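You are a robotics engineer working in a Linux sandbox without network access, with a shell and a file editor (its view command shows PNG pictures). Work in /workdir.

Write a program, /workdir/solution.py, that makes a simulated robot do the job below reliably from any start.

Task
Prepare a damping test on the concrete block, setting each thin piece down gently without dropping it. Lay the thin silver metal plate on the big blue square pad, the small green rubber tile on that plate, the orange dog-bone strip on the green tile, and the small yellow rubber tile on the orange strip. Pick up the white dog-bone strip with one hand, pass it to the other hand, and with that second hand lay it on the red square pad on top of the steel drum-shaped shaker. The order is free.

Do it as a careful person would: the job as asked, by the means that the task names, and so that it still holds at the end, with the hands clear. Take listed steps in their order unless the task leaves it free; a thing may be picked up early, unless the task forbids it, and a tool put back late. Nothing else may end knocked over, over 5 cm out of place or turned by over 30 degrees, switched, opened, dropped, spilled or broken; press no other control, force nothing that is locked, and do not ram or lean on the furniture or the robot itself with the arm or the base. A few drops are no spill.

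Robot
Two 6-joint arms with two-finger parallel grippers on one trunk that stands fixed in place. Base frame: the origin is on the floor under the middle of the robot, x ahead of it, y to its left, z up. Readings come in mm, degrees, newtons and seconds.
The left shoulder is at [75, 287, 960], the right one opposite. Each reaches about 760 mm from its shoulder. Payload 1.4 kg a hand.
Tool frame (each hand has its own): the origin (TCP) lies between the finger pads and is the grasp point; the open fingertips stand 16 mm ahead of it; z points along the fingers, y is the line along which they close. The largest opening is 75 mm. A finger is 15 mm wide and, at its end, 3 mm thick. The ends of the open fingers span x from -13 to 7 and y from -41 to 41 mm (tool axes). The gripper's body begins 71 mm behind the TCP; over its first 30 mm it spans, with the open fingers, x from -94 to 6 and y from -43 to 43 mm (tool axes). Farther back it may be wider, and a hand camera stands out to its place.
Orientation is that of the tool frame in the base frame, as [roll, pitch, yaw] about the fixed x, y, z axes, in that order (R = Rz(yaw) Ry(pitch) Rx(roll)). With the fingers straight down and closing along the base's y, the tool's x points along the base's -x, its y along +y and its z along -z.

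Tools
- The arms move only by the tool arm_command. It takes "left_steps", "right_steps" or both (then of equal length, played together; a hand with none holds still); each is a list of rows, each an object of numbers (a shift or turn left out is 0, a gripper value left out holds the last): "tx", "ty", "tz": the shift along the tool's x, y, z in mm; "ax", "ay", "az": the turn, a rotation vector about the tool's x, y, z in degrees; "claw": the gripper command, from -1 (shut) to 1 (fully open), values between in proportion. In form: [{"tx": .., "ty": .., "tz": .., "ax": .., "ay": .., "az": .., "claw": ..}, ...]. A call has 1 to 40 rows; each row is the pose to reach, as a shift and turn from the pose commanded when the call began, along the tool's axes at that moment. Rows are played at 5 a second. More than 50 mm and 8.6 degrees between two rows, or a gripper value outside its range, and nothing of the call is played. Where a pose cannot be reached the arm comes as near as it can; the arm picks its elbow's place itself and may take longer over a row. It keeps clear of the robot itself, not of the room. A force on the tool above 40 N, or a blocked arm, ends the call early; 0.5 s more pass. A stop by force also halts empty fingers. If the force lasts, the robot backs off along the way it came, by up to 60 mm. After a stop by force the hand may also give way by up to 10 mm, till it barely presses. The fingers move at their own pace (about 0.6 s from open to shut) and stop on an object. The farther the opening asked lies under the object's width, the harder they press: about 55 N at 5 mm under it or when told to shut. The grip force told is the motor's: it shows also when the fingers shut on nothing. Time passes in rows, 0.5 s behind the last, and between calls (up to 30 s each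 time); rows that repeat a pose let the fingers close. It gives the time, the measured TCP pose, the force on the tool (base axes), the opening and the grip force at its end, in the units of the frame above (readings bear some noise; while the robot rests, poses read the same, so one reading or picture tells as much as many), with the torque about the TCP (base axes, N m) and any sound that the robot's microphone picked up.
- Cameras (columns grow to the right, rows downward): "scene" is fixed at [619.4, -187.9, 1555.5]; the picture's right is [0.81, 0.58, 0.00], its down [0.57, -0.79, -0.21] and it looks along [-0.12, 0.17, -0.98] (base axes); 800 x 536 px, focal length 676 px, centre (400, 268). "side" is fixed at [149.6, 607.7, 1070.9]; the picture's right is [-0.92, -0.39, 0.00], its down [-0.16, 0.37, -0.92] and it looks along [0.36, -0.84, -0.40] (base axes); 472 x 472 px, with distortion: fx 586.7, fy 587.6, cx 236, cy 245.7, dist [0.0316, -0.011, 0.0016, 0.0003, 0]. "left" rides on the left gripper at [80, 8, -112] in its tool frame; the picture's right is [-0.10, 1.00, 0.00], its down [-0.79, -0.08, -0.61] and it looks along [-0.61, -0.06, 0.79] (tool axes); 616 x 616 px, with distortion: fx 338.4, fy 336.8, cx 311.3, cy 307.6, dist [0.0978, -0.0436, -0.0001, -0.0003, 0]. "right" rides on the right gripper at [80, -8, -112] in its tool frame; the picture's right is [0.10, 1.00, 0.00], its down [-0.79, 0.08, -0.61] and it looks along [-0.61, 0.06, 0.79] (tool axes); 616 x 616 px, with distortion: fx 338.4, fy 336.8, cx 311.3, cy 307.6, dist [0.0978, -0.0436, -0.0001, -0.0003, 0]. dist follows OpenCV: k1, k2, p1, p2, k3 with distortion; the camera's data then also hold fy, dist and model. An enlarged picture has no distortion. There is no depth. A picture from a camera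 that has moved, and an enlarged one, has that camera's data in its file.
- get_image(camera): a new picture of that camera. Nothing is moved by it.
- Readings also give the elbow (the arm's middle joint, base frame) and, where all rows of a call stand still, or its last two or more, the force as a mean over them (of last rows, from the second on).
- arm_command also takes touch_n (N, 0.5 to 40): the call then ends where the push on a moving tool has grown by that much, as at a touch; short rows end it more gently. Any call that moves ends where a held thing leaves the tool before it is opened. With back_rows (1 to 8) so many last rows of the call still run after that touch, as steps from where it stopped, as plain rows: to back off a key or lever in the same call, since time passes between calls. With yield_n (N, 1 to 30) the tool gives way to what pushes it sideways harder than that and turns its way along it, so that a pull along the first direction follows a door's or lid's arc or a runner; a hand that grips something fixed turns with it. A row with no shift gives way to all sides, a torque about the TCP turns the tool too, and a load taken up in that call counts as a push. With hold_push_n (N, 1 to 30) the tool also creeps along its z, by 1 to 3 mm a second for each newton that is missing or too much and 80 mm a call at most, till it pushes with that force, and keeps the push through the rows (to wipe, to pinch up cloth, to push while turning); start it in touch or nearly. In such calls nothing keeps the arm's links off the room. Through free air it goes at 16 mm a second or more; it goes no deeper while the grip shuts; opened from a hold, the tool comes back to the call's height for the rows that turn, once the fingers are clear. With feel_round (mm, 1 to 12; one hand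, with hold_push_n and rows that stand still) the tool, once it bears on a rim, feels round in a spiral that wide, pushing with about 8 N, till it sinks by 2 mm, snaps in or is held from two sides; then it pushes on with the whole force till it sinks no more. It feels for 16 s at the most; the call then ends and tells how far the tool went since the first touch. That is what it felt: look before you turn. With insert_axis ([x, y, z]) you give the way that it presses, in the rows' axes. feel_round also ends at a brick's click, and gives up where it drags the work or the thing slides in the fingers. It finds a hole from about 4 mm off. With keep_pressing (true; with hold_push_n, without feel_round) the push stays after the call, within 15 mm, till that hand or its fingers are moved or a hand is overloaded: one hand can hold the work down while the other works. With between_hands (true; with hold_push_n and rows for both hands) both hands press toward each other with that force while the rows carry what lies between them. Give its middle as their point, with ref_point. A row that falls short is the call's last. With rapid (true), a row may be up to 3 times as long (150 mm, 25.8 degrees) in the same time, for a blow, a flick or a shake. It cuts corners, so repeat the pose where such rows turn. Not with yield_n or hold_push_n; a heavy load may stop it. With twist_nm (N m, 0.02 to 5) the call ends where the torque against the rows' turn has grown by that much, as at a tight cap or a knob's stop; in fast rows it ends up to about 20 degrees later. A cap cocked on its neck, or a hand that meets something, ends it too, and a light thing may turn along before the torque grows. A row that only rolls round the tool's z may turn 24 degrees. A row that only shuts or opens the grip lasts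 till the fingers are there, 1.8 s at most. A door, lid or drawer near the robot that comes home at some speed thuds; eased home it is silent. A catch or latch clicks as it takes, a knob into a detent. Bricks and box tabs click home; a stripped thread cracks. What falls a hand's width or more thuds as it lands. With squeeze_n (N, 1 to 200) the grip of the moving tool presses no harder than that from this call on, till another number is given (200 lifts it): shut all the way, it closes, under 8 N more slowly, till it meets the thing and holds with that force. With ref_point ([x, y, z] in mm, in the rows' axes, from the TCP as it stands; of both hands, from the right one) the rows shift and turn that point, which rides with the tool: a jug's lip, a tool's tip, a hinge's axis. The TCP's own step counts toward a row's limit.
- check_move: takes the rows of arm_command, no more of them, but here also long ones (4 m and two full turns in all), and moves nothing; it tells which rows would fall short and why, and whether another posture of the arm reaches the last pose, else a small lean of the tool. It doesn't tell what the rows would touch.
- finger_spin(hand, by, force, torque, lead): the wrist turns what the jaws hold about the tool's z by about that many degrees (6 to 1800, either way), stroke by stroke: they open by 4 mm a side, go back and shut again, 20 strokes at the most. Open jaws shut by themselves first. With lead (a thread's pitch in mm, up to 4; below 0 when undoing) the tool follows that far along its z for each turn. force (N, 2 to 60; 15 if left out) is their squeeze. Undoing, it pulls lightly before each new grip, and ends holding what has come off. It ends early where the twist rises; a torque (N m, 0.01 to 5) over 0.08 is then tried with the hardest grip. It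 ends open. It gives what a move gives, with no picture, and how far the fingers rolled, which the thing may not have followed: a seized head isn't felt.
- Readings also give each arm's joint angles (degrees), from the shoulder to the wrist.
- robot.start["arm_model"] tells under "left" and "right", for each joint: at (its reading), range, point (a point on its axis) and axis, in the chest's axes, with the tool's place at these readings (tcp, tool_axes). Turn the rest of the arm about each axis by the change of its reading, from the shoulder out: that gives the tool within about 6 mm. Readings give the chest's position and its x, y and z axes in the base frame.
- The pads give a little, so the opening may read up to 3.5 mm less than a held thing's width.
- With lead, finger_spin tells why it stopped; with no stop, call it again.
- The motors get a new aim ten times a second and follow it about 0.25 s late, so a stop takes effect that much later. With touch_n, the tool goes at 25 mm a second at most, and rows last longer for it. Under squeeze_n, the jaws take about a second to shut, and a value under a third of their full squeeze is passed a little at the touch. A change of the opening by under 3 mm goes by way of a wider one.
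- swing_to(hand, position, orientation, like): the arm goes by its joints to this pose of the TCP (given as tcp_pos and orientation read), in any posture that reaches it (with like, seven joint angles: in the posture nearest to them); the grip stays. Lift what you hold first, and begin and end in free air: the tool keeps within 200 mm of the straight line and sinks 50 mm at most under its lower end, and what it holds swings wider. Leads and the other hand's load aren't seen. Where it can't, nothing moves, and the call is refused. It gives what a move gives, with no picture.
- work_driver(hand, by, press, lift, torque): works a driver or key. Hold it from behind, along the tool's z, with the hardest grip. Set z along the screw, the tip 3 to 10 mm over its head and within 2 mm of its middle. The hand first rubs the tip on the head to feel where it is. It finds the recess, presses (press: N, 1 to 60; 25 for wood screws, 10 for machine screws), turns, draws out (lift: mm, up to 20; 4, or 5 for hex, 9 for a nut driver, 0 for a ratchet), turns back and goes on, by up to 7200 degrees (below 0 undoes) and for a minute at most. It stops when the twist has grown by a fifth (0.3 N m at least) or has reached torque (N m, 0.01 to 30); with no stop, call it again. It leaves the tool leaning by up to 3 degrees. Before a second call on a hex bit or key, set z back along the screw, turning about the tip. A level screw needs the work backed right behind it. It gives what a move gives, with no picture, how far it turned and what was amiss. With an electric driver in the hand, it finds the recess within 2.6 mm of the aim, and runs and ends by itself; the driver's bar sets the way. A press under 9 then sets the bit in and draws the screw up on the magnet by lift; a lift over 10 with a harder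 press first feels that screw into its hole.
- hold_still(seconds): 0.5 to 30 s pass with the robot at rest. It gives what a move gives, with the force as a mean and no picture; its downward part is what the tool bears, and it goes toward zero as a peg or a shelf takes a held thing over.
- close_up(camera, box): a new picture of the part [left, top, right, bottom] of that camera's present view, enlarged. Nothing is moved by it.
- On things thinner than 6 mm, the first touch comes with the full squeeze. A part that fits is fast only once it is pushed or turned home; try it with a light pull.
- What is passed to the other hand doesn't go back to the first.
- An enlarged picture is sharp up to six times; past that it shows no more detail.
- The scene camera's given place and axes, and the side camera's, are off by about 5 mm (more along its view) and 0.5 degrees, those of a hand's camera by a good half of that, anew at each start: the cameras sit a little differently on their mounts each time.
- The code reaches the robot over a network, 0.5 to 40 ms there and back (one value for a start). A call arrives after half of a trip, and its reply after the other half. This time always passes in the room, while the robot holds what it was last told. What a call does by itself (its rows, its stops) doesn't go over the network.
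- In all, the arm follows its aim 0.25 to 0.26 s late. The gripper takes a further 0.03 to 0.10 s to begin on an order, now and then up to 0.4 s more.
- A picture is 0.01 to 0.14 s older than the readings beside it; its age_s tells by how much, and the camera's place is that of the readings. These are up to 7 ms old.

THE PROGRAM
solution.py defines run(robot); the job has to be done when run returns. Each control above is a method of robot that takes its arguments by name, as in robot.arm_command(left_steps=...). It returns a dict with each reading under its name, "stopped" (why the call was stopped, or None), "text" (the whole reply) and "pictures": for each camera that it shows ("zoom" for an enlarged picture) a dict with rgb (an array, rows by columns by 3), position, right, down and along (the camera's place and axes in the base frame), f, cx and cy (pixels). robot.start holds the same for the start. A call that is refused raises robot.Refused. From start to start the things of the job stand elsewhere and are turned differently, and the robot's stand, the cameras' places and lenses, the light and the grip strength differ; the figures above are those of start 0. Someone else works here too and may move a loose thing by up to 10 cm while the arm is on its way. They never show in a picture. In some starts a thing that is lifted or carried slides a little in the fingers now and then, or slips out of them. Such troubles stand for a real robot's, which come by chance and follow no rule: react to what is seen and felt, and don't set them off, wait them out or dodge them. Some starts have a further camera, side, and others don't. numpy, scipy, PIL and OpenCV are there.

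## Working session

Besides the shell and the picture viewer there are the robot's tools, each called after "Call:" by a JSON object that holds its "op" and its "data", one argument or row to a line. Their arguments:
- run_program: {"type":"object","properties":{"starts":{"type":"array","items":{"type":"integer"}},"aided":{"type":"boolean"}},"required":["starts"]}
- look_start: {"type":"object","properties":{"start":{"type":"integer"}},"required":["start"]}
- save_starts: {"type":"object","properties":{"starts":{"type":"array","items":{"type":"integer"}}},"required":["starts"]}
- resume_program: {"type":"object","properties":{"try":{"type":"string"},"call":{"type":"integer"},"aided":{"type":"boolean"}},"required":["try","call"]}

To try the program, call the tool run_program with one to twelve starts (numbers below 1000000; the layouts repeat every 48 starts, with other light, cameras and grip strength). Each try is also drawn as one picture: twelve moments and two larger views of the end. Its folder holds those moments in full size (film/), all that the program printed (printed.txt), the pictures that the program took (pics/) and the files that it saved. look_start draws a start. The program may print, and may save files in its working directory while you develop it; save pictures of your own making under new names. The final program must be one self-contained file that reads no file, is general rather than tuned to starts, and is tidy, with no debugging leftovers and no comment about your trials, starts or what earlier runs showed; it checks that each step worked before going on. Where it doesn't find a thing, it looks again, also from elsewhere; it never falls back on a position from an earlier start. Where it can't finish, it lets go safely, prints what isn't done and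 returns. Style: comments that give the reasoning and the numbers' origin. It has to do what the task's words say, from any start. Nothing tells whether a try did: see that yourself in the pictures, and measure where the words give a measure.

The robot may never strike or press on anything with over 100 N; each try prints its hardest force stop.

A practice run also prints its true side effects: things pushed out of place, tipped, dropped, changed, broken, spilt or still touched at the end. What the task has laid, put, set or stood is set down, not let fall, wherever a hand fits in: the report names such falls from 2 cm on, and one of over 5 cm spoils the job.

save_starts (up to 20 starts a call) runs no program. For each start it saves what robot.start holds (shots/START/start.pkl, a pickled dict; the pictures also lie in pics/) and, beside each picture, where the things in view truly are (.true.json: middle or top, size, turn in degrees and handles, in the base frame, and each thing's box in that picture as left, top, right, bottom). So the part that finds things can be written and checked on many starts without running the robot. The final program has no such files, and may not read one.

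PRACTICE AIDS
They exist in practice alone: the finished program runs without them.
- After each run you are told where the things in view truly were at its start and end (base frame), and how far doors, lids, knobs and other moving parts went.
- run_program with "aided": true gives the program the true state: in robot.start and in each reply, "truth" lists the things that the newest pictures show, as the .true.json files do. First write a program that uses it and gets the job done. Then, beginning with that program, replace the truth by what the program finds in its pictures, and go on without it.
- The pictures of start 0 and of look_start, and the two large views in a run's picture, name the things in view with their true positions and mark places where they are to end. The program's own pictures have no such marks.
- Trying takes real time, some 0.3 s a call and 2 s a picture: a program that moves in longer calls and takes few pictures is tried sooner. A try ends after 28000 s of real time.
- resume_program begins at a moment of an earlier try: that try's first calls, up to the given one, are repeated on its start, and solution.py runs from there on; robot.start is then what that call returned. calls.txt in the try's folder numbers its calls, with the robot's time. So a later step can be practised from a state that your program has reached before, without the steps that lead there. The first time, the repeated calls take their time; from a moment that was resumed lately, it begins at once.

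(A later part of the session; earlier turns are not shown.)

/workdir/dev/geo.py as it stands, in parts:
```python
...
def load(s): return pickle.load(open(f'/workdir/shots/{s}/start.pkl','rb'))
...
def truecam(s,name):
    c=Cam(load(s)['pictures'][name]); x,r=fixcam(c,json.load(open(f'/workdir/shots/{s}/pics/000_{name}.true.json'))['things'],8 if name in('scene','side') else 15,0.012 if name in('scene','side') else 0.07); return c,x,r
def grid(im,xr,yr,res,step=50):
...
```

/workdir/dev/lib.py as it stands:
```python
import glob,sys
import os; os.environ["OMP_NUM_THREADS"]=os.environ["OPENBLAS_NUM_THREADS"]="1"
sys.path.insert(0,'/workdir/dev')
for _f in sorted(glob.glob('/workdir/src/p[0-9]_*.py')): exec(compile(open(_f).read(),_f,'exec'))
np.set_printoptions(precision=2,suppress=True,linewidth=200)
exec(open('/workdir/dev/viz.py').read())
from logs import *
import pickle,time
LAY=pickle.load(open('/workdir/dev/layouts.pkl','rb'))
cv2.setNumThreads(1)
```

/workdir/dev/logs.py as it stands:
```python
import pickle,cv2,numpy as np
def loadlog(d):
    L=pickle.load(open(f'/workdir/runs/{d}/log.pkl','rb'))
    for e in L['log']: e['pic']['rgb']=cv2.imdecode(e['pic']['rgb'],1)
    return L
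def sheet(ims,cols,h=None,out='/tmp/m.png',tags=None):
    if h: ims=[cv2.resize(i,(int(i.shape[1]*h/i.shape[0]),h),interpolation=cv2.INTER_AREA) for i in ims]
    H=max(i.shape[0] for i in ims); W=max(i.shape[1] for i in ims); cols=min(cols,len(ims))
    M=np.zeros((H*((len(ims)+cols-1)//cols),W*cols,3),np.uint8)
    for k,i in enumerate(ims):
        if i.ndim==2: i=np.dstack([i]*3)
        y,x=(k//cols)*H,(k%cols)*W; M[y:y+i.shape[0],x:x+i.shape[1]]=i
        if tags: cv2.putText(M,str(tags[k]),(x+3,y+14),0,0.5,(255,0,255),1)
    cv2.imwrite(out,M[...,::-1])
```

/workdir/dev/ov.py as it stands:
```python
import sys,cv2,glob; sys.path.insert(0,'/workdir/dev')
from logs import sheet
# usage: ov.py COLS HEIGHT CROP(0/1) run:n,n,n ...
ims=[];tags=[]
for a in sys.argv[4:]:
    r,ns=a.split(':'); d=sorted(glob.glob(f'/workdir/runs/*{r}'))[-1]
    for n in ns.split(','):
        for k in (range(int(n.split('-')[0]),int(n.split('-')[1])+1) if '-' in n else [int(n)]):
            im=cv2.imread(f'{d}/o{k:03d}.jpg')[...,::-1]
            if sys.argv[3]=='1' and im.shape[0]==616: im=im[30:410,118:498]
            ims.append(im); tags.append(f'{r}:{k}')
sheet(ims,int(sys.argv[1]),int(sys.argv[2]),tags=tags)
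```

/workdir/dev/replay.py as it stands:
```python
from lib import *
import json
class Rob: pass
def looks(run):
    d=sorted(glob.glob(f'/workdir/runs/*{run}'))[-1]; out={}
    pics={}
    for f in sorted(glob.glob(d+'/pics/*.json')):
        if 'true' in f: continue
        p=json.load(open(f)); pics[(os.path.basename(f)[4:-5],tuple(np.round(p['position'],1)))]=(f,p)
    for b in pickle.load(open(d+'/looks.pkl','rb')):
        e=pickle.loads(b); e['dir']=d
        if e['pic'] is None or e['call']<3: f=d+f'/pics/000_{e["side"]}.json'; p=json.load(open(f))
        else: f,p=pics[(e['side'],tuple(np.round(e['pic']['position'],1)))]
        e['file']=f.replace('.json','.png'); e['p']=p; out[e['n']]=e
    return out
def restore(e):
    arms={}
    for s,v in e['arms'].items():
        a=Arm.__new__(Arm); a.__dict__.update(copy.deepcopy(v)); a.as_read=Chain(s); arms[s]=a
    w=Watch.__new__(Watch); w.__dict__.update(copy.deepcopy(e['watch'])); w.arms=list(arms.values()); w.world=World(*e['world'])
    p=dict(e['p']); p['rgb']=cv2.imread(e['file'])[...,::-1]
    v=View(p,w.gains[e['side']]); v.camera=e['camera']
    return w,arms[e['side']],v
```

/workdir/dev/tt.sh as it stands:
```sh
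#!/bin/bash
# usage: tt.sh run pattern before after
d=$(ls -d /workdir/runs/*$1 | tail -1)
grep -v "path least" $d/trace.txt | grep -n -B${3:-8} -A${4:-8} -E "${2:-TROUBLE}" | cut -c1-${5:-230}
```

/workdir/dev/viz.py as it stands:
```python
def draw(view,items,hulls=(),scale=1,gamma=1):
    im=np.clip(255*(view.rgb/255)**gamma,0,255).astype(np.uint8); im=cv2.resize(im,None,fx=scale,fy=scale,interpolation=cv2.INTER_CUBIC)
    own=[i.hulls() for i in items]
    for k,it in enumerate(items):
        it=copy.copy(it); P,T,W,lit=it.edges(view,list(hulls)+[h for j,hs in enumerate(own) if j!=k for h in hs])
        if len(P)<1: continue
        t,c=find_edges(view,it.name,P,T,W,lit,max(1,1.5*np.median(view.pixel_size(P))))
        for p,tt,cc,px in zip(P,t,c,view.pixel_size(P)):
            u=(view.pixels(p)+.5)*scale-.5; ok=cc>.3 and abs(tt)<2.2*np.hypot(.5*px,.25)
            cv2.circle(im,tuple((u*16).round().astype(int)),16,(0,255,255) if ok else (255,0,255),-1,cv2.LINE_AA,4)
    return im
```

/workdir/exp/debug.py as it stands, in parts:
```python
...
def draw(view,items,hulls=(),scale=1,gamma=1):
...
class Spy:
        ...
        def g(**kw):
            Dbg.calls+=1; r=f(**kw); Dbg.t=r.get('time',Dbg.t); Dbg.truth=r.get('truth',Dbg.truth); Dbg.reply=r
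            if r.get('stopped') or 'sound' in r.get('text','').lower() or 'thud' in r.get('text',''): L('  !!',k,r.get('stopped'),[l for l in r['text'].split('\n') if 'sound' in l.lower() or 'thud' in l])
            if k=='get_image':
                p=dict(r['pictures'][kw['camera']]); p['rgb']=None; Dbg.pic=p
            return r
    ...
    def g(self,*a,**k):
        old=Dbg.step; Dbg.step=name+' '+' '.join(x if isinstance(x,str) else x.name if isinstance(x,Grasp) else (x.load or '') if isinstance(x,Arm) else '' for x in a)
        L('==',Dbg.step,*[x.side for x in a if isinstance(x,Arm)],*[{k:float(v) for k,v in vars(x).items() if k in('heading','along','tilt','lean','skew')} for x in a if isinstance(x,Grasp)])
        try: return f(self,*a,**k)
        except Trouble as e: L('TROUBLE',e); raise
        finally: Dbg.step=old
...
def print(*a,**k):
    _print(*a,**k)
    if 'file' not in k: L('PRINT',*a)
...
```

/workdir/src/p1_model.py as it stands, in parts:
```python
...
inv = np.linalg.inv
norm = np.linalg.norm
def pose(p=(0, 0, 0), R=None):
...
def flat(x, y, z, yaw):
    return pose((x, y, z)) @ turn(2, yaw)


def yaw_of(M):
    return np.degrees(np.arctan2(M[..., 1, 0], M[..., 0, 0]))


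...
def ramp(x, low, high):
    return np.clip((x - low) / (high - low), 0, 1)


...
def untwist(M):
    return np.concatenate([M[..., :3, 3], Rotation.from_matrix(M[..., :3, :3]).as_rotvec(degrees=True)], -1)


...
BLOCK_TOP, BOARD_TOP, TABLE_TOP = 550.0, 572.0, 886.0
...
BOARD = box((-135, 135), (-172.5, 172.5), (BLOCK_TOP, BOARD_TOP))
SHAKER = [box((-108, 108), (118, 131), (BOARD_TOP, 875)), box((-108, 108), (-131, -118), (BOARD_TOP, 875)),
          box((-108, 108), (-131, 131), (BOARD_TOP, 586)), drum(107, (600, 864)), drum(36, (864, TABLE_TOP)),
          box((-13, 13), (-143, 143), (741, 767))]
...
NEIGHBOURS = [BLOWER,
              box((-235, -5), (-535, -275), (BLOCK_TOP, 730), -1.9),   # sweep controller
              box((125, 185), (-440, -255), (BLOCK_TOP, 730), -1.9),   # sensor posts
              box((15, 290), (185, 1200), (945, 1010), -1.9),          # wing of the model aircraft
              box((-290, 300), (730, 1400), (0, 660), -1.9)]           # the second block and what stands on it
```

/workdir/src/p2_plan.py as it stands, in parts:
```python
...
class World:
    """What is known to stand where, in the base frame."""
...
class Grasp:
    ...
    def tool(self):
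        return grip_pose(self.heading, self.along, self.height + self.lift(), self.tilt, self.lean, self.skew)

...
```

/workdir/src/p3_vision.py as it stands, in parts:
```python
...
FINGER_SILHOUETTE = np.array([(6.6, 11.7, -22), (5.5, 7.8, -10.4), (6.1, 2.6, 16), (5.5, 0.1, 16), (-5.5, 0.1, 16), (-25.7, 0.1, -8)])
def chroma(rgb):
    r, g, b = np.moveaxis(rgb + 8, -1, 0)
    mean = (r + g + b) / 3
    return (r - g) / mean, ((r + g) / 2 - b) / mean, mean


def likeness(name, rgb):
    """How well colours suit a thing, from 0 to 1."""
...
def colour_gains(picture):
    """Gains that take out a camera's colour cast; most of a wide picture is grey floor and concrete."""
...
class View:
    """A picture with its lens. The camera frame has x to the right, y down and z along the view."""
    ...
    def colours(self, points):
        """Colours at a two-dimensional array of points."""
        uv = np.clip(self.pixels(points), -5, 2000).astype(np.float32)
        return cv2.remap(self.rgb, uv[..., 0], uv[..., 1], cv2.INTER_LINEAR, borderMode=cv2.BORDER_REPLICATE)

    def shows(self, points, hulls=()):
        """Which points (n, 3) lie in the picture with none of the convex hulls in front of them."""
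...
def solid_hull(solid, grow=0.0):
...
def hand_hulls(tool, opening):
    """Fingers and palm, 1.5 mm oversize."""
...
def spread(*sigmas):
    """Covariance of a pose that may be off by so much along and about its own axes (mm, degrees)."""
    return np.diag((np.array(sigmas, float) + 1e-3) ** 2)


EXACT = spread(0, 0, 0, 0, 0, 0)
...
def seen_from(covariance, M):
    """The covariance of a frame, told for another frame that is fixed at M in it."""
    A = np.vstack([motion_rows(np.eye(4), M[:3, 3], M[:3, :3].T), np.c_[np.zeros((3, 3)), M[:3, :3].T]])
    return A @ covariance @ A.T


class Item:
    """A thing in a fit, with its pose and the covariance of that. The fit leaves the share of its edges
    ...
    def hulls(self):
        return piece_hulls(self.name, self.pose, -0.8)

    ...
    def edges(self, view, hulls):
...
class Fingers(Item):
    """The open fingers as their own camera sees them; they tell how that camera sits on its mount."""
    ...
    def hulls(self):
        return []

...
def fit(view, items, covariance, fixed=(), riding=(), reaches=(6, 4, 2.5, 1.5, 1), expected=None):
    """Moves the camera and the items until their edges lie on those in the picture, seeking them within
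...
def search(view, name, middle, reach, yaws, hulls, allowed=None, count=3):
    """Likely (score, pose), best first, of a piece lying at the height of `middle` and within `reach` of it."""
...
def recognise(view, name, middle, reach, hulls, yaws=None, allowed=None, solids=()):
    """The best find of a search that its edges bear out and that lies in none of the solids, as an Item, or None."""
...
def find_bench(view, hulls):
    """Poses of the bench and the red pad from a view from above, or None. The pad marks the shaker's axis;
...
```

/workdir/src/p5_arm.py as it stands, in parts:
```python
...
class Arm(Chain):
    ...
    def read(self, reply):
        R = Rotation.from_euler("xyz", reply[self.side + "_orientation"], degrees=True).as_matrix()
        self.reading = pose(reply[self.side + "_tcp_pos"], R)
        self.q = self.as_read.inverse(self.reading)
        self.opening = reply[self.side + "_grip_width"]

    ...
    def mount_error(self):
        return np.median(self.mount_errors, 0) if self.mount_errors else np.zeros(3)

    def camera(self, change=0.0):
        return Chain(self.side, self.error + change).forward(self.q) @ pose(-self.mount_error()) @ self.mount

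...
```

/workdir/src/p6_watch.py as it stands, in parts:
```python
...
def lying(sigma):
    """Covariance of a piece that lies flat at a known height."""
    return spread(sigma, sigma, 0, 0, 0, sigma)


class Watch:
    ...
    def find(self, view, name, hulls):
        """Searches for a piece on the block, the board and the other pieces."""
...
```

```bash
cd /workdir/dev; cat > t_bench.py <<'E'
from lib import *
import geo
for s in map(int,sys.argv[1:]):
    st=geo.load(s); B,P=LAY[s%48]
    class R: start=st
    arms=[Arm(R,k) for k in('left','right')]; hulls=[h for a in arms for h in a.hulls()]; o=f'{s:2d}'
    for cam in('scene','left','right','side'):
        if cam not in st['pictures']: continue
        v=View(st['pictures'][cam],colour_gains(st['pictures'][cam]))
        hs=[h for a in arms for h in (hand_hulls(a.tool(),75) if a.side==cam else a.hulls())]
        it=Item('red',P['red'],None); it.edges(v,hs)
        f=find_bench(v,hs)
        c=search(v,'red',np.array((600,0,886.)),600,np.arange(0,90,10),hs) if not f and it.seen>.3 else []
        o+=f' | {cam} seen{it.seen:.1f} '+(str(untwist(inv(B)@f[0])[[0,1,5]].round(0)) if f else 'NONE '+str([(round(a,2),int(norm(m[:2,3]-P["red"][:2,3]))) for a,m in c]))
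    print(o,flush=True)
E
(python3 t_bench.py 25 0 1 2 3 4 5 6 7 8 > /tmp/a.txt & python3 t_bench.py 28 29 30 31 32 33 34 35 36 37 > /tmp/b.txt; wait); cat /tmp/a.txt /tmp/b.txt
```

```text
25 | scene seen0.8 NONE [(0.71, 13), (0.46, 30), (0.44, 11)] | left seen0.0 NONE [] | right seen0.5 NONE [(0.57, 29), (0.54, 43)] | side seen0.9 [-4. -9. -2.]
 0 | scene seen1.0 [-3.  2.  0.] | left seen0.0 NONE [] | right seen0.0 NONE [] | side seen1.0 [3. 3. 0.]
 1 | scene seen0.9 [1. 9. 0.] | left seen0.0 NONE [] | right seen0.0 NONE [] | side seen1.0 [-6. 13. -2.]
 2 | scene seen1.0 [-4.  1. -1.] | left seen0.0 NONE [] | right seen0.0 NONE [] | side seen1.0 NONE [(0.54, 64), (0.42, 43), (0.39, 91)]
 3 | scene seen1.0 [-4.  9. -2.] | left seen0.0 NONE [] | right seen0.0 NONE [] | side seen1.0 NONE [(0.52, 210), (0.5, 187), (0.49, 164)]
 4 | scene seen1.0 [ 2. 11. -1.] | left seen0.0 NONE [] | right seen0.0 NONE [] | side seen1.0 [-139.  -63.  -41.]
 5 | scene seen1.0 [-10.   5.  -2.] | left seen0.0 NONE [] | right seen0.0 NONE [] | side seen0.9 [  8. -13.  -6.]
 6 | scene seen1.0 [ 1. -1.  0.] | left seen0.0 NONE [] | right seen0.0 NONE [] | side seen1.0 NONE [(0.47, 277), (0.47, 130), (0.46, 151)]
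 7 | scene seen1.0 [1. 9. 0.] | left seen0.0 NONE [] | right seen0.0 NONE [] | side seen1.0 [-0. 19. -4.]
 8 | scene seen1.0 [-12.   1.  -1.] | left seen0.0 NONE [] | right seen0.0 NONE [] | side seen1.0 [ 1. -6.  1.]
28 | scene seen0.9 [-4.  4.  0.] | left seen0.0 NONE [] | right seen0.0 NONE [] | side seen1.0 [-55. 156. -60.]
29 | scene seen1.0 [1. 8. 0.] | left seen0.0 NONE [] | right seen0.0 NONE [] | side seen1.0 [  7. -21.  -4.]
30 | scene seen1.0 [-2.  3.  0.] | left seen0.0 NONE [] | right seen0.4 NONE [(0.26, 29), (0.23, 39)] | side seen0.9 [  11. -164.    2.]
31 | scene seen1.0 [-4.  4. -1.] | left seen0.0 NONE [] | right seen0.0 NONE [] | side seen1.0 [ -34.    0. -109.]
32 | scene seen1.0 [-3.  7.  0.] | left seen0.0 NONE [] | right seen0.0 NONE [] | side seen1.0 [ 3. -5. -2.]
33 | scene seen1.0 [-4. -3.  0.] | left seen0.0 NONE [] | right seen0.0 NONE [] | side seen1.0 [ 19. -17.  -4.]
34 | scene seen1.0 [-0.  2. -2.] | left seen0.0 NONE [] | right seen0.1 NONE [] | side seen1.0 [ 26. 100. -32.]
35 | scene seen1.0 [ 1. 11.  0.] | left seen0.0 NONE [] | right seen0.0 NONE [] | side seen1.0 [-4. 28.  0.]
36 | scene seen0.9 [-8.  1. -2.] | left seen0.0 NONE [] | right seen0.0 NONE [] | side seen1.0 [-4.  8.  0.]
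37 | scene seen1.0 [-6. -8.  1.] | left seen0.0 NONE [] | right seen0.0 NONE [] | side seen0.9 [ 63.   9. -91.]
```

```bash
cd /workdir/dev; cat > /tmp/t.py <<'E'
import sys; sys.path.insert(0,'/workdir/dev')
from lib import *
import geo
st=geo.load(25); B,P=LAY[25]
class R: start=st
arms=[Arm(R,k) for k in('left','right')]; hulls=[h for a in arms for h in a.hulls()]
v=View(st['pictures']['scene'],colour_gains(st['pictures']['scene'])); ims=[]
for score,M in search(v,'red',np.array((600,0,886.)),600,np.arange(0,90,10),hulls):
    item,trial=Item('red',M,spread(6,6,0,0,0,8)),copy.copy(v)
    fit(trial,[item],seen_from(spread(0,0,5,2,2,0),inv(M)@v.camera),hulls,reaches=(5,3,1.5,1)); print(score,item.support,item.seen,item.pose[:3,3],yaw_of(item.pose))
    ims.append(draw(trial,[item],hulls)[40:200,460:620])
print(recognise(v,'red',(600,0,886),600,hulls,np.arange(0,90,10)))
import inspect
red=recognise(v,'red',(600,0,886),600,hulls,np.arange(0,90,10)); view=v
x, y = (a.ravel() for a in np.meshgrid(np.arange(-165, 166, 6.0), np.arange(-201, 202, 6.0)))
around = np.c_[x, y, np.full(len(x), BOARD_TOP + 0.5)][(np.abs(x) > 110) | (np.abs(y) > 133)]
plates = np.array([(x, y, 876) for x in range(-104, 105, 4) for y in (-124.5, 124.5)], float)
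rig = [solid_hull(s) for s in SHAKER + NEIGHBOURS]
for yaw in np.arange(-10, 10, 2.0):
        bench, local = flat(*red.pose[:2, 3], 0, yaw), copy.copy(view)
        local.camera = inv(bench) @ view.camera
        P = around[local.shows(around, rig + [h @ bench for h in hulls])]
        expected = ~local.shows(P + 0.05 * (P - local.camera[:3, 3]), [solid_hull(BOARD)])
        wood = likeness("board", local.colours(P[None])[0])
        dark = ramp(local.colours(plates[None])[0].mean(-1), 110, 70) * local.shows(plates)
        print(yaw,len(P),np.minimum(wood, expected).sum() / (np.maximum(wood, expected).sum() + 1) , 0.5 * dark.mean())
ims.append((likeness('board',v.rgb)[...,None]*np.ones(3)*255).astype(np.uint8)); ims.append(np.clip(v.rgb,0,255).astype(np.uint8))
sheet(ims,3,400)
E
python3 /tmp/t.py
```

```text
0.7138529419898987 0.59967041015625 0.7142857142857143 [ 557.22 -114.59  886.  ] -0.37925859287413166
0.4623859226703644 0.23940269649028778 0.9404761904761905 [556.99 -89.52 886.  ] -0.5123169803343934
0.43796542286872864 0.1637188345193863 0.8674698795180723 [ 578.49 -115.37  886.  ] 86.46372918838215
NoneTraceback (most recent call last):
  File "/tmp/t.py", line 20, in <module>
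    bench, local = flat(*red.pose[:2, 3], 0, yaw), copy.copy(view)
                         ^^^^^^^^
AttributeError: 'NoneType' object has no attribute 'pose'
```

View /tmp/m.png

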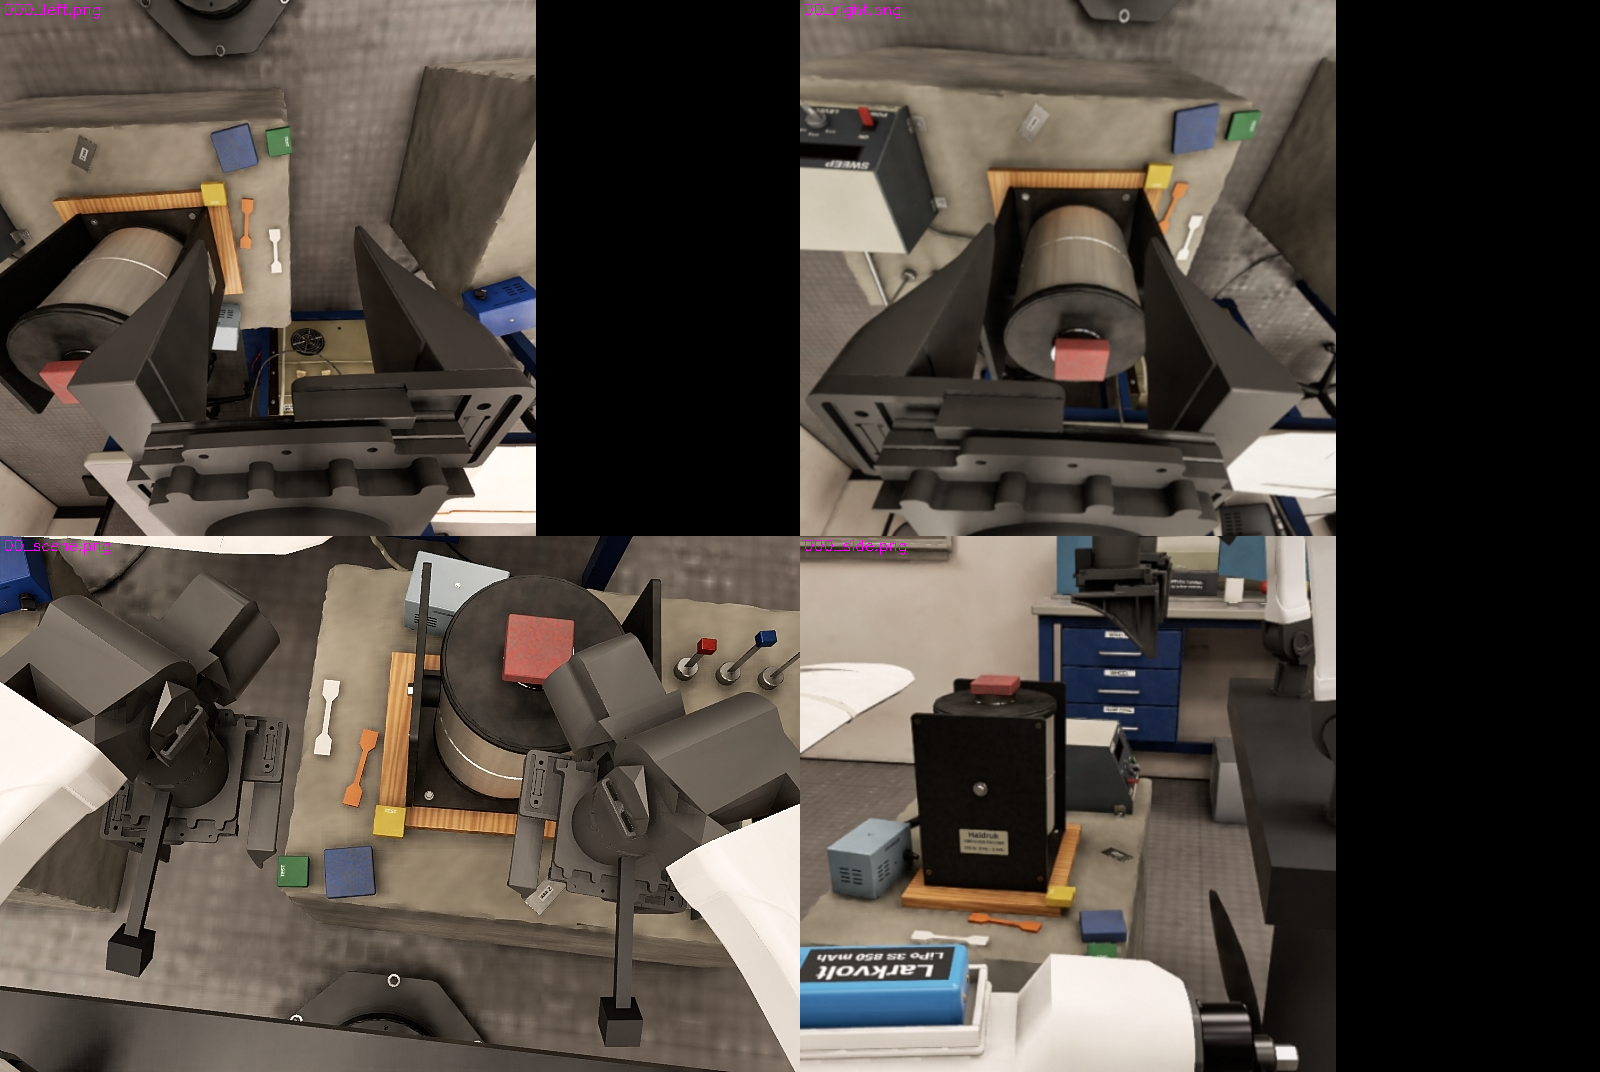

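```bash
cd /workdir/dev; python3 - <<'E'
s=open('/tmp/t.py').read()
s=s[:s.index('print(recognise')]+'''
ims=ims[:1]
ims.append((likeness('red',v.rgb)[40:200,460:620,None]*np.ones(3)*255).astype(np.uint8)); ims.append(np.clip(v.rgb,0,255).astype(np.uint8)[40:200,460:620])
a,b,m=chroma(v.rgb[95:130,520:555]); print(np.percentile(np.degrees(np.arctan2(b,a)),[5,50,95]),np.percentile(np.hypot(a,b),[5,50,95]),m.mean(),colour_gains(st['pictures']['scene']))
sheet(ims,3,480)
'''
open('/tmp/t.py','w').write(s)
E
python3 /tmp/t.py
```

```text
0.7138529419898987 0.59967041015625 0.7142857142857143 [ 557.22 -114.59  886.  ] -0.37925859287413166
0.4623859226703644 0.23940269649028778 0.9404761904761905 [556.99 -89.52 886.  ] -0.5123169803343934
0.43796542286872864 0.1637188345193863 0.8674698795180723 [ 578.49 -115.37  886.  ] 86.46372918838215
[22.42 24.49 26.65] [0.38 0.48 0.6 ] 129.46848 [0.88 0.99 1.16]
```

View /tmp/m.png

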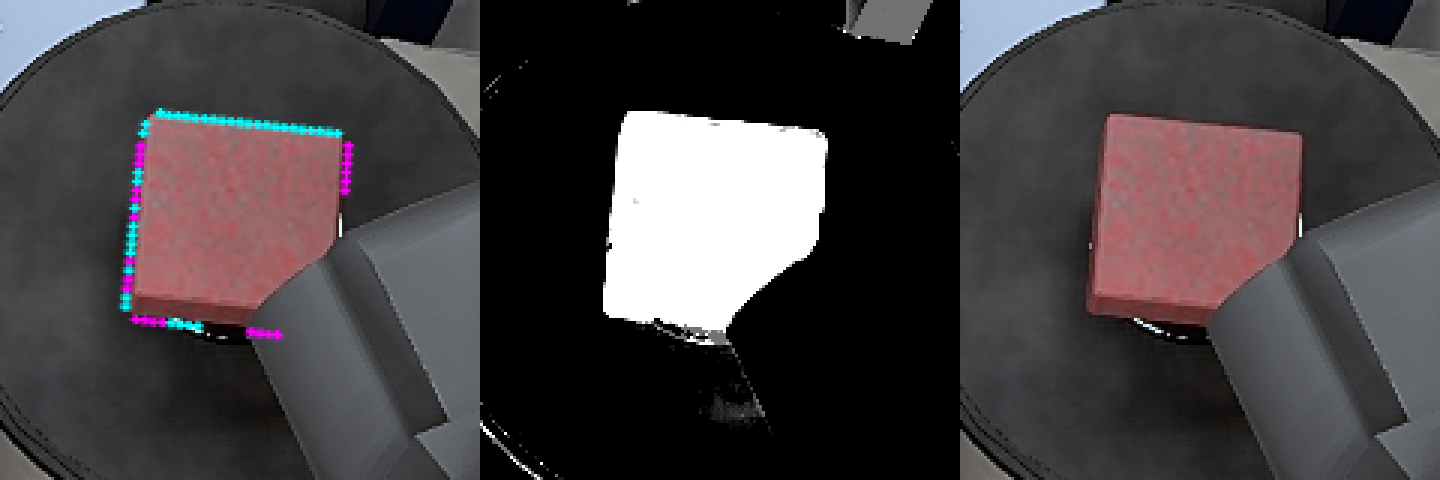

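```bash
cd /workdir/dev; cat > t_cam.py <<'E'
from lib import *
import geo
X=[]
for s in range(0,60,2):
    st=geo.load(s+(s==24)); B,P=LAY[(s+(s==24))%48]
    class R: start=st
    hulls=[h for k in('left','right') for h in Arm(R,k).hulls()]+[solid_hull(x,1) for x in World(B,P).rig]
    v=View(st['pictures']['scene'],colour_gains(st['pictures']['scene'])); c=v.camera
    items=[Item(n,m,lying(.7)) for n,m in P.items()]
    fit(v,items,spread(10,10,25,1,1,1),hulls,reaches=(25,18,12,8,5,3,2,1.5,1)); x=untwist(inv(c)@v.camera)
    if np.median([i.support for i in items])>.7: X.append(x)
X=np.array(X); print(len(X),X.std(0),np.abs(X).max(0),np.sort(X[:,2]).round(0))
E
python3 t_cam.py; cd ..; dev/tt.sh 014_start26 "look16S|look20S" 1 0 260; dev/tt.sh 014_start17 "pick  plate" 0 32 170 | cut -d: -f2- | cut -d- -f2-;  dev/tt.sh 014_start23 "pick  white" 0 14 200 | cut -d- -f2-
```

```text
30 [2.89 3.02 6.21 0.27 0.25 0.19] [ 6.16  6.58 10.81  0.6   0.44  0.41] [-10. -10. -10.  -9.  -8.  -8.  -8.  -8.  -8.  -6.  -5.  -5.  -5.  -4.  -3.  -3.  -0.   1.   1.   2.   2.   3.   3.   3.   4.   4.   6.   7.  11.  11.]
48-[ 42  96.2]   move r len501 miss[3.5 0.9 2.6][ 0.1 -0.3 -0. ] F[ 2.5  0.7 -1.2] w42.9
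49:[ 43  96.2] look16S r bl1.0/0.6 ye1.0/0.2 pl0.9/1.0 bo0.7/0.3 tip[ 565.  -213.5  597.5] d[-0.9 -1.2 -4.6  0.4 -0.  -0.1] ye->[451.1  84.9 550. ][ 41.9  58.9 -22.   -0.   -0.    0.6] 2.3s
--
61-[ 54 117.9]   move r len283 miss[-0.9 -0.8 -1.5][-0.2  0.2 -0. ] F[-4.  -1.9  1.2] w28.7
62:[ 55 117.9] look20S r bl1.0/0.6 gr1.0/0.3 ye0.8/0.9 or1.0/1.0 bo0.9/0.3 *pl0.9/0.8 tip[ 448.8 -111.   600.5] d[-1.5  0.8  0.7 -0.   0.1  0.1] ye->[461.4  14.  572. ][-42.8 -57.5  22.    0.   -0.   -0.1] dhold[-0.5 -0.  -0.1 -0.1 -1.6 -0.2] off[-26.3 -14.3  
20.0, 'lean': 0.0, 'skew': 0.0}
[ 42  96.9]   move r len648 miss[0.4 2.2 2.8][-0.1 -0.  -0.1] F[-0.7  0.6  0.2] w42.7
[ 43  96.9] look16S r bl1.0/0.8 ye0.7/0.2 pl1.0/0.8 bo0.9/0.3 tip[ 523.3 -113.   600. ] d[ 2.4  2.5 -3.1 -0.3  0.2  0.2] 1.0s
[ 44 100.8]   move r len47 miss[0.8 0.4 0.1][-0.1 -0.1 -0.2] F[-5.7 -1.3  4.6] w42.7
[ 45 100.8] look17  r pl1.0/1.0 bo1.0/0.3 tip[ 552.2 -121.6  561.7] d[-1.4  1.   0.4  0.   0.1  0.1] 0.5s
[ 46 103.5]   move r len8 miss[1.4 0.5 3.6][ 0.1 -0.  -0.1] F[-5.9 -2.7  7.4] w42.8
[ 48 105.4]   touch r borne True calls3 miss[1.5 0.6 3.2] F[-8.1 -3.1  9.2]
[ 49 105.4] look18  r pl1.0/1.0 bo1.0/0.3 tip[ 552.6 -120.9  557.1] d[-0.4  0.7 -0.7 -0.1  0.   0. ] 0.5s
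[ 50 107.7]   move r len6 miss[-2.5 -1.3 -4.3][0.3 0.1 0.1] F[-4.9 -1.1  2.7] w42.8
[ 51 107.7] look19  r pl1.0/1.0 bo1.0/0.2 tip[ 547.4 -121.5  557.4] d[ 0.1 -0.7  0.8  0.1  0.  -0. ] 0.3s
[ 52 110.0]   move r len5 miss[-0.3 -0.3 -1.2][-0.1 -0.1 -0. ] F[ 2.9  0.4 -2.2] w42.8
[ 53 111.9]   move r len7 miss[-0.4 -0.6  3.3][0.2 0.2 0.2] F[-6.  -1.2  6.4] w42.5
[ 55 113.8]   touch r borne True calls3 miss[-0.4  0.   3.4] F[-1.6 -2.   5.4]
[ 56 113.8] look20  r pl1.0/1.0 bo1.0/0.2 tip[ 550.4 -120.7  557.4] d[ 0.   0.4 -0.5 -0.1 -0.   0. ] 0.3s
[ 57 116.0]   move r len5 miss[-1.8 -0.4 -3.5][ 0.  -0.2  0.1] F[ 4.6  1.1 -2.9] w42.8
[ 58 116.0] look21  r pl1.0/0.9 bo1.0/0.2 tip[ 547.4 -119.8  558.3] d[ 1.1 -1.3  1.2  0.1  0.  -0.1] 0.4s
[ 59 118.3]   move r len5 miss[2.2 0.4 2.1][-0.1  0.2 -0.2] F[ 2.9  0.9 -1.3] w42.8
[ 60 120.1]   move r len3 miss[2.3 0.  1.2][-0.2  0.3  0. ] F[-2.2 -0.2  1.6] w42.8
[ 61 121.8]   move r len2 miss[-1.8 -0.7 -1.5][0.2 0.  0.1] F[ 3.5  0.6 -0.9] w42.8
[ 62 123.6]   move r len2 miss[-0.6  0.9 -0.1][ 0.   0.  -0.1] F[-1.8 -1.4  0.4] w42.8
[ 63 125.5]   move r len8 miss[-0.3 -1.4  2.9][ 0.4 -0.1  0. ] F[-6.6 -1.2  6.7] w42.6
[ 65 127.4]   touch r borne True calls3 miss[-0.9 -0.8  3. ] F[-7.3 -2.5  8.3]
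[ 66 127.4] look22  r pl1.0/1.0 bo1.0/0.2 tip[ 550.4 -121.7  557.3] d[ 0.5  0.7 -0.9 -0.1  0.   0. ] 0.5s
[ 67 129.2]   grip r 0 -> 28.3 55.6N moved[2.2 0.5 0. ]
[ 68 131.6]   move r len30 miss[-1.4 -0.3 -0.2][ 0.3 -0.1  0. ] F[-3.1 -0.4  1.9] w28.4
[ 69 131.6] look23  r bl1.0/0.3 bo0.8/0.3 *pl1.0/0.7 tip[ 552.9 -121.9  588.9] d[ 0.6  1.7 -1.7 -0.1 -0.   0. ] dhold[1.1 0.1 0.3 0.1 0.3 0.8] off[121.1 -59.9  11.9] l
[ 69 131.6] == lay plate right
[ 70 137.5]   move r len332 miss[-4.5 -3.3 -4.5][0.9 0.2 0.5] F[-4.8 -1.6  1.5] w28.4
[ 71 137.5] look24S r bl1.0/0.6 gr0.9/0.6 ye1.0/1.0 *pl1.0/0.7 tip[423.  -66.2 600.6] d[-0.1 -0.9  2.3  0.3 -0.1 -0. ] dhold[ 0.  -0.   0.2  0.1 -0.   0.2] off[-6.  -3
[ 72 140.7]   move r len18 miss[-1.3 -0.3 -2.2][ 0.1 -0.1  0.2] F[-1.9 -0.2 -0.3] w28.4
[ 73 140.7] look25  r bl1.0/0.7 gr1.0/0.4 ye0.9/1.0 *pl1.0/0.7 tip[427.8 -63.  581.7] d[-0.2 -0.2 -0.   0.  -0.   0. ] dhold[ 0.   0.  -0.2 -0.1  0.  -0. ] off[-1.2 -0
[ 74 143.1]   move r len1 miss[-1.  -0.3 -0.5][ 0.2  0.  -0.1] F[ 0.7  0.1 -1.1] w28.4
[ 75 144.8]   move r len5 miss[-0.1 -0.9  1. ][-0.  -0.1  0.2] F[-2.1 -0.5  3.2] w28.4
47.0, 'tilt': 30.0, 'lean': 0.0, 'skew': 0.0}
[  3  15.0]   move r len330 miss[ 0.2  0.9 -1.5][-0.1  0.6 -0.2] F[ 1.9 -0.2  0.7] w74.9
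[  4  19.2]   move l len494 miss[ 1.2 -0.6  0.7][ 0.1 -0.3  0.1] F[ 1.8 -0.5 -1.1] w36.9
[  5  19.2] look3S l gr1.0/0.2 ye0.9/0.5 or1.0/0.6 wh1.0/1.0 bo1.0/0.1 tip[542.  169.  582.2] d[1.8 8.2 8.3 0.2 0.4 0.4] 1.1s
[  6  22.4]   move l len21 miss[ 0.8  1.  -0. ][-0.1 -0.1 -0.1] F[ 1.9  0.  -0.8] w36.9
[  7  22.4] look4  l gr1.0/0.3 ye0.9/0.5 or0.9/0.5 wh1.0/1.0 bo0.9/0.1 tip[538.1 164.2 562.3] d[-0.2  1.8  0.4 -0.2  0.  -0.1] 0.6s
[  8  24.9]   move l len3 miss[-1.8  0.7 -0.7][0.  0.3 0. ] F[-1.5  0.7  1. ] w36.9
[  9  26.6]   move l len2 miss[1.  0.9 0.7][-0.3 -0.3 -0. ] F[0.2 0.5 0.1] w36.9
[ 10  28.9]   move l len13 miss[-0.8  0.7 -0. ][ 0.  -0.1 -0. ] F[-3.8  1.2  2.9] w36.9
[ 12  30.8]   touch l borne True calls3 miss[-1.   0.1 -2.6] F[-5.1  1.7  5.2]
[ 13  30.8] look5  l gr1.0/0.3 ye0.8/0.5 or1.0/0.4 wh1.0/1.0 tip[533.6 162.4 549.6] d[ 0.9  1.  -3.6 -0.1  0.  -0. ] 0.6s
[ 14  32.8]   grip l 0 -> 22.4 57.0N moved[1.3 0.1 0.6]
[ 15  35.1]   move l len30 miss[-2.9  1.7 -3.5][-0.2  0.5  0.2] F[ 2.1 -0.4 -1.4] w22.4
[ 16  35.1] look6  l gr1.0/0.3 ye0.9/0.5 or1.0/0.5 bo0.9/0.1 *wh0.9/0.8 tip[529.2 163.9 576.2] d[ 1.6 -0.6 -0.9  0.1  0.2  0.1] dhold[ 2.  -0.5  0.5 -0.1  0.2 -0.5] off[ -77.2  271.  -330.2] lev[-1
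[ 16  35.1] == hand_over white left
```

```bash
cd /workdir; python3 dev/ov.py 3 500 0 014_start26:16,17,20; grep -h relax runs/014*/trace.txt | python3 -c "
import sys,re,numpy as np
a=np.array([[float(x) for x in re.findall(r'-?\d+\.?\d*',l[l.find('by'):])] for l in sys.stdin])
print(len(a),a.mean(0).round(1),a.std(0).round(1),np.abs(a).max(0))"
```

```text
57 [ 0.5 -0.2  0.9  0.1 -1.2 -0.9 -0.9 -0.   0.1] [0.7 0.8 0.6 0.4 0.8 0.8 0.9 0.5 0.4] [2.9 3.5 3.1 1.2 2.9 3.1 2.9 1.3 1.1]
```

View /tmp/m.png

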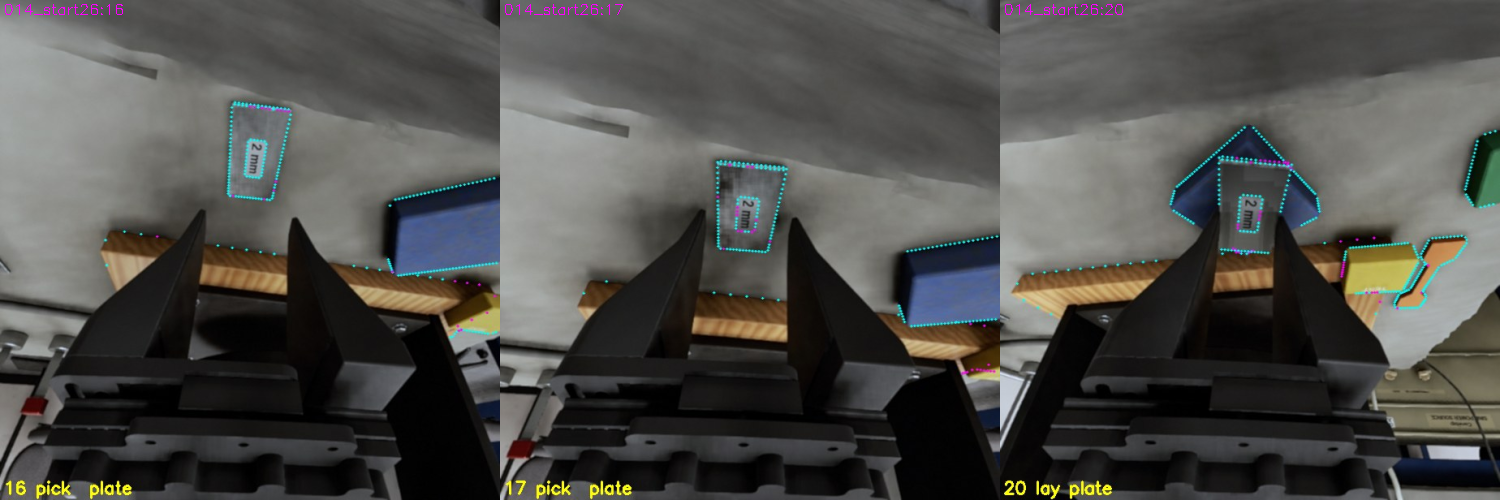

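```bash
cd /workdir; cat > dev/tips.py <<'E'
import sys,glob,re,numpy as np
def nums(s): return np.array([float(x) for x in re.findall(r'-?\d+\.?\d*',s)])
R=[]
for d in sorted(sum((glob.glob(f'/workdir/runs/{a}*') for a in sys.argv[1:]),[])):
    T=open(d+'/trace.txt').read().split('\n'); g=None
    for i,l in enumerate(T):
        if '== ' in l: g=nums(l[l.find('{'):]) if '== pick' in l else None
        if g is not None and ' touch ' in l and not g[3]:
            k=next(x for x in T[i:] if ' look' in x); z=nums(k[k.find('tip['):])[2]; t=np.radians(g[2])
            R.append((g[2],' r ' in l,z-550-5*abs(np.sin(t))+5*np.sin(t)-(0.4 if d.split('/')[-1]<'014' else -0.2)))
R=np.array(R); R=R[R[:,2]<6]
for t in np.unique(R[:,0]): print(t,[(int(m.sum()),R[m,2].mean().round(1),R[m,2].std().round(1)) for s in(0,1) for m in [(R[:,0]==t)&(R[:,1]==s)] if m.any()] ,sep='\t')
t=np.radians(R[:,0]); A=np.c_[np.cos(t),np.sin(t),R[:,1]]; x=np.linalg.lstsq(A,R[:,2],rcond=None)[0]; print(x,(A@x-R[:,2]).std())
E
python3 dev/tips.py 012 013 014 | sed 's/np.float64//g'
```

```text
-20.0	[(3, (4.0), (0.1))]
-5.0	[(1, (3.3), (0.0)), (1, (3.2), (0.0))]
0.0	[(6, (1.9), (0.6))]
10.0	[(2, (1.6), (0.0))]
15.0	[(8, (1.9), (0.4)), (2, (2.1), (0.3))]
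20.0	[(3, (2.3), (0.4)), (3, (2.3), (0.7))]
25.0	[(3, (2.0), (0.2)), (3, (2.0), (0.3))]
30.0	[(12, (0.9), (0.8)), (2, (1.0), (0.3))]
35.0	[(3, (1.3), (0.4)), (5, (0.9), (1.0))]
40.0	[(15, (1.2), (0.4)), (2, (1.3), (0.2))]
45.0	[(2, (0.5), (0.0))]
[ 2.63558244 -1.75783708 -0.05044298] 0.6870823278287955
```

```bash
cd /workdir/dev; cat > t_mount.py <<'E'
from replay import *
X=[];Y=[]
for d in sorted(glob.glob('/workdir/runs/01[34]*')):
    try: E=looks(d.split('/')[-1]); e=E[max(E)]
    except Exception: continue
    for s in('left','right'): X.append(np.median(e['arms'][s]['mount_errors'],0))
    if len(Y)<int(sys.argv[1]):
      for n in (1,3,4,8,9):
        w,arm,v=restore(E[n]); r=[]
        if arm.load: continue
        for dy in (0,.5):
            S0=FINGER_SILHOUETTE.copy(); FINGER_SILHOUETTE[:,1]+=dy
            f,v.camera=Fingers(pose(arm.mount_error()),arm.opening),arm.mount; fit(v,[f],EXACT,reaches=(8,6,4,2.5,1.5,1,.7)); r.append(np.r_[f.pose[:3,3],f.support]); FINGER_SILHOUETTE[:]=S0
        Y.append(np.r_[arm.opening,r[1]-r[0],r[0][:3]-X[-2+(arm.side=='right')]])
X=np.array(X); print('mount',X[::2].mean(0),X[1::2].mean(0),X.std(0),len(X))
Y=np.array(Y)
for lo,hi in((30,40),(40,50),(70,80)): m=(Y[:,0]>lo)&(Y[:,0]<hi); print(lo,m.sum(),Y[m].mean(0),Y[m].std(0))
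E
python3 t_mount.py 60
```

```text
mount [0.63 0.44 0.3 ] [ 0.06  0.08 -0.99] [2.2  1.73 2.69] 46
30 26 [36.96 -1.92 -0.17  3.24  0.    0.13  0.02 -0.3 ] [0.14 0.09 0.05 0.15 0.01 0.26 0.05 0.46]
40 25 [44.   -1.39  0.07  2.29 -0.   -0.08 -0.02  0.16] [0.14 0.58 0.24 0.96 0.02 0.65 0.23 1.23]
70 13 [75.05 -0.98 -0.1   1.68  0.   -0.01 -0.01  0.54] [0.14 0.03 0.03 0.04 0.   0.23 0.04 0.5 ]
```

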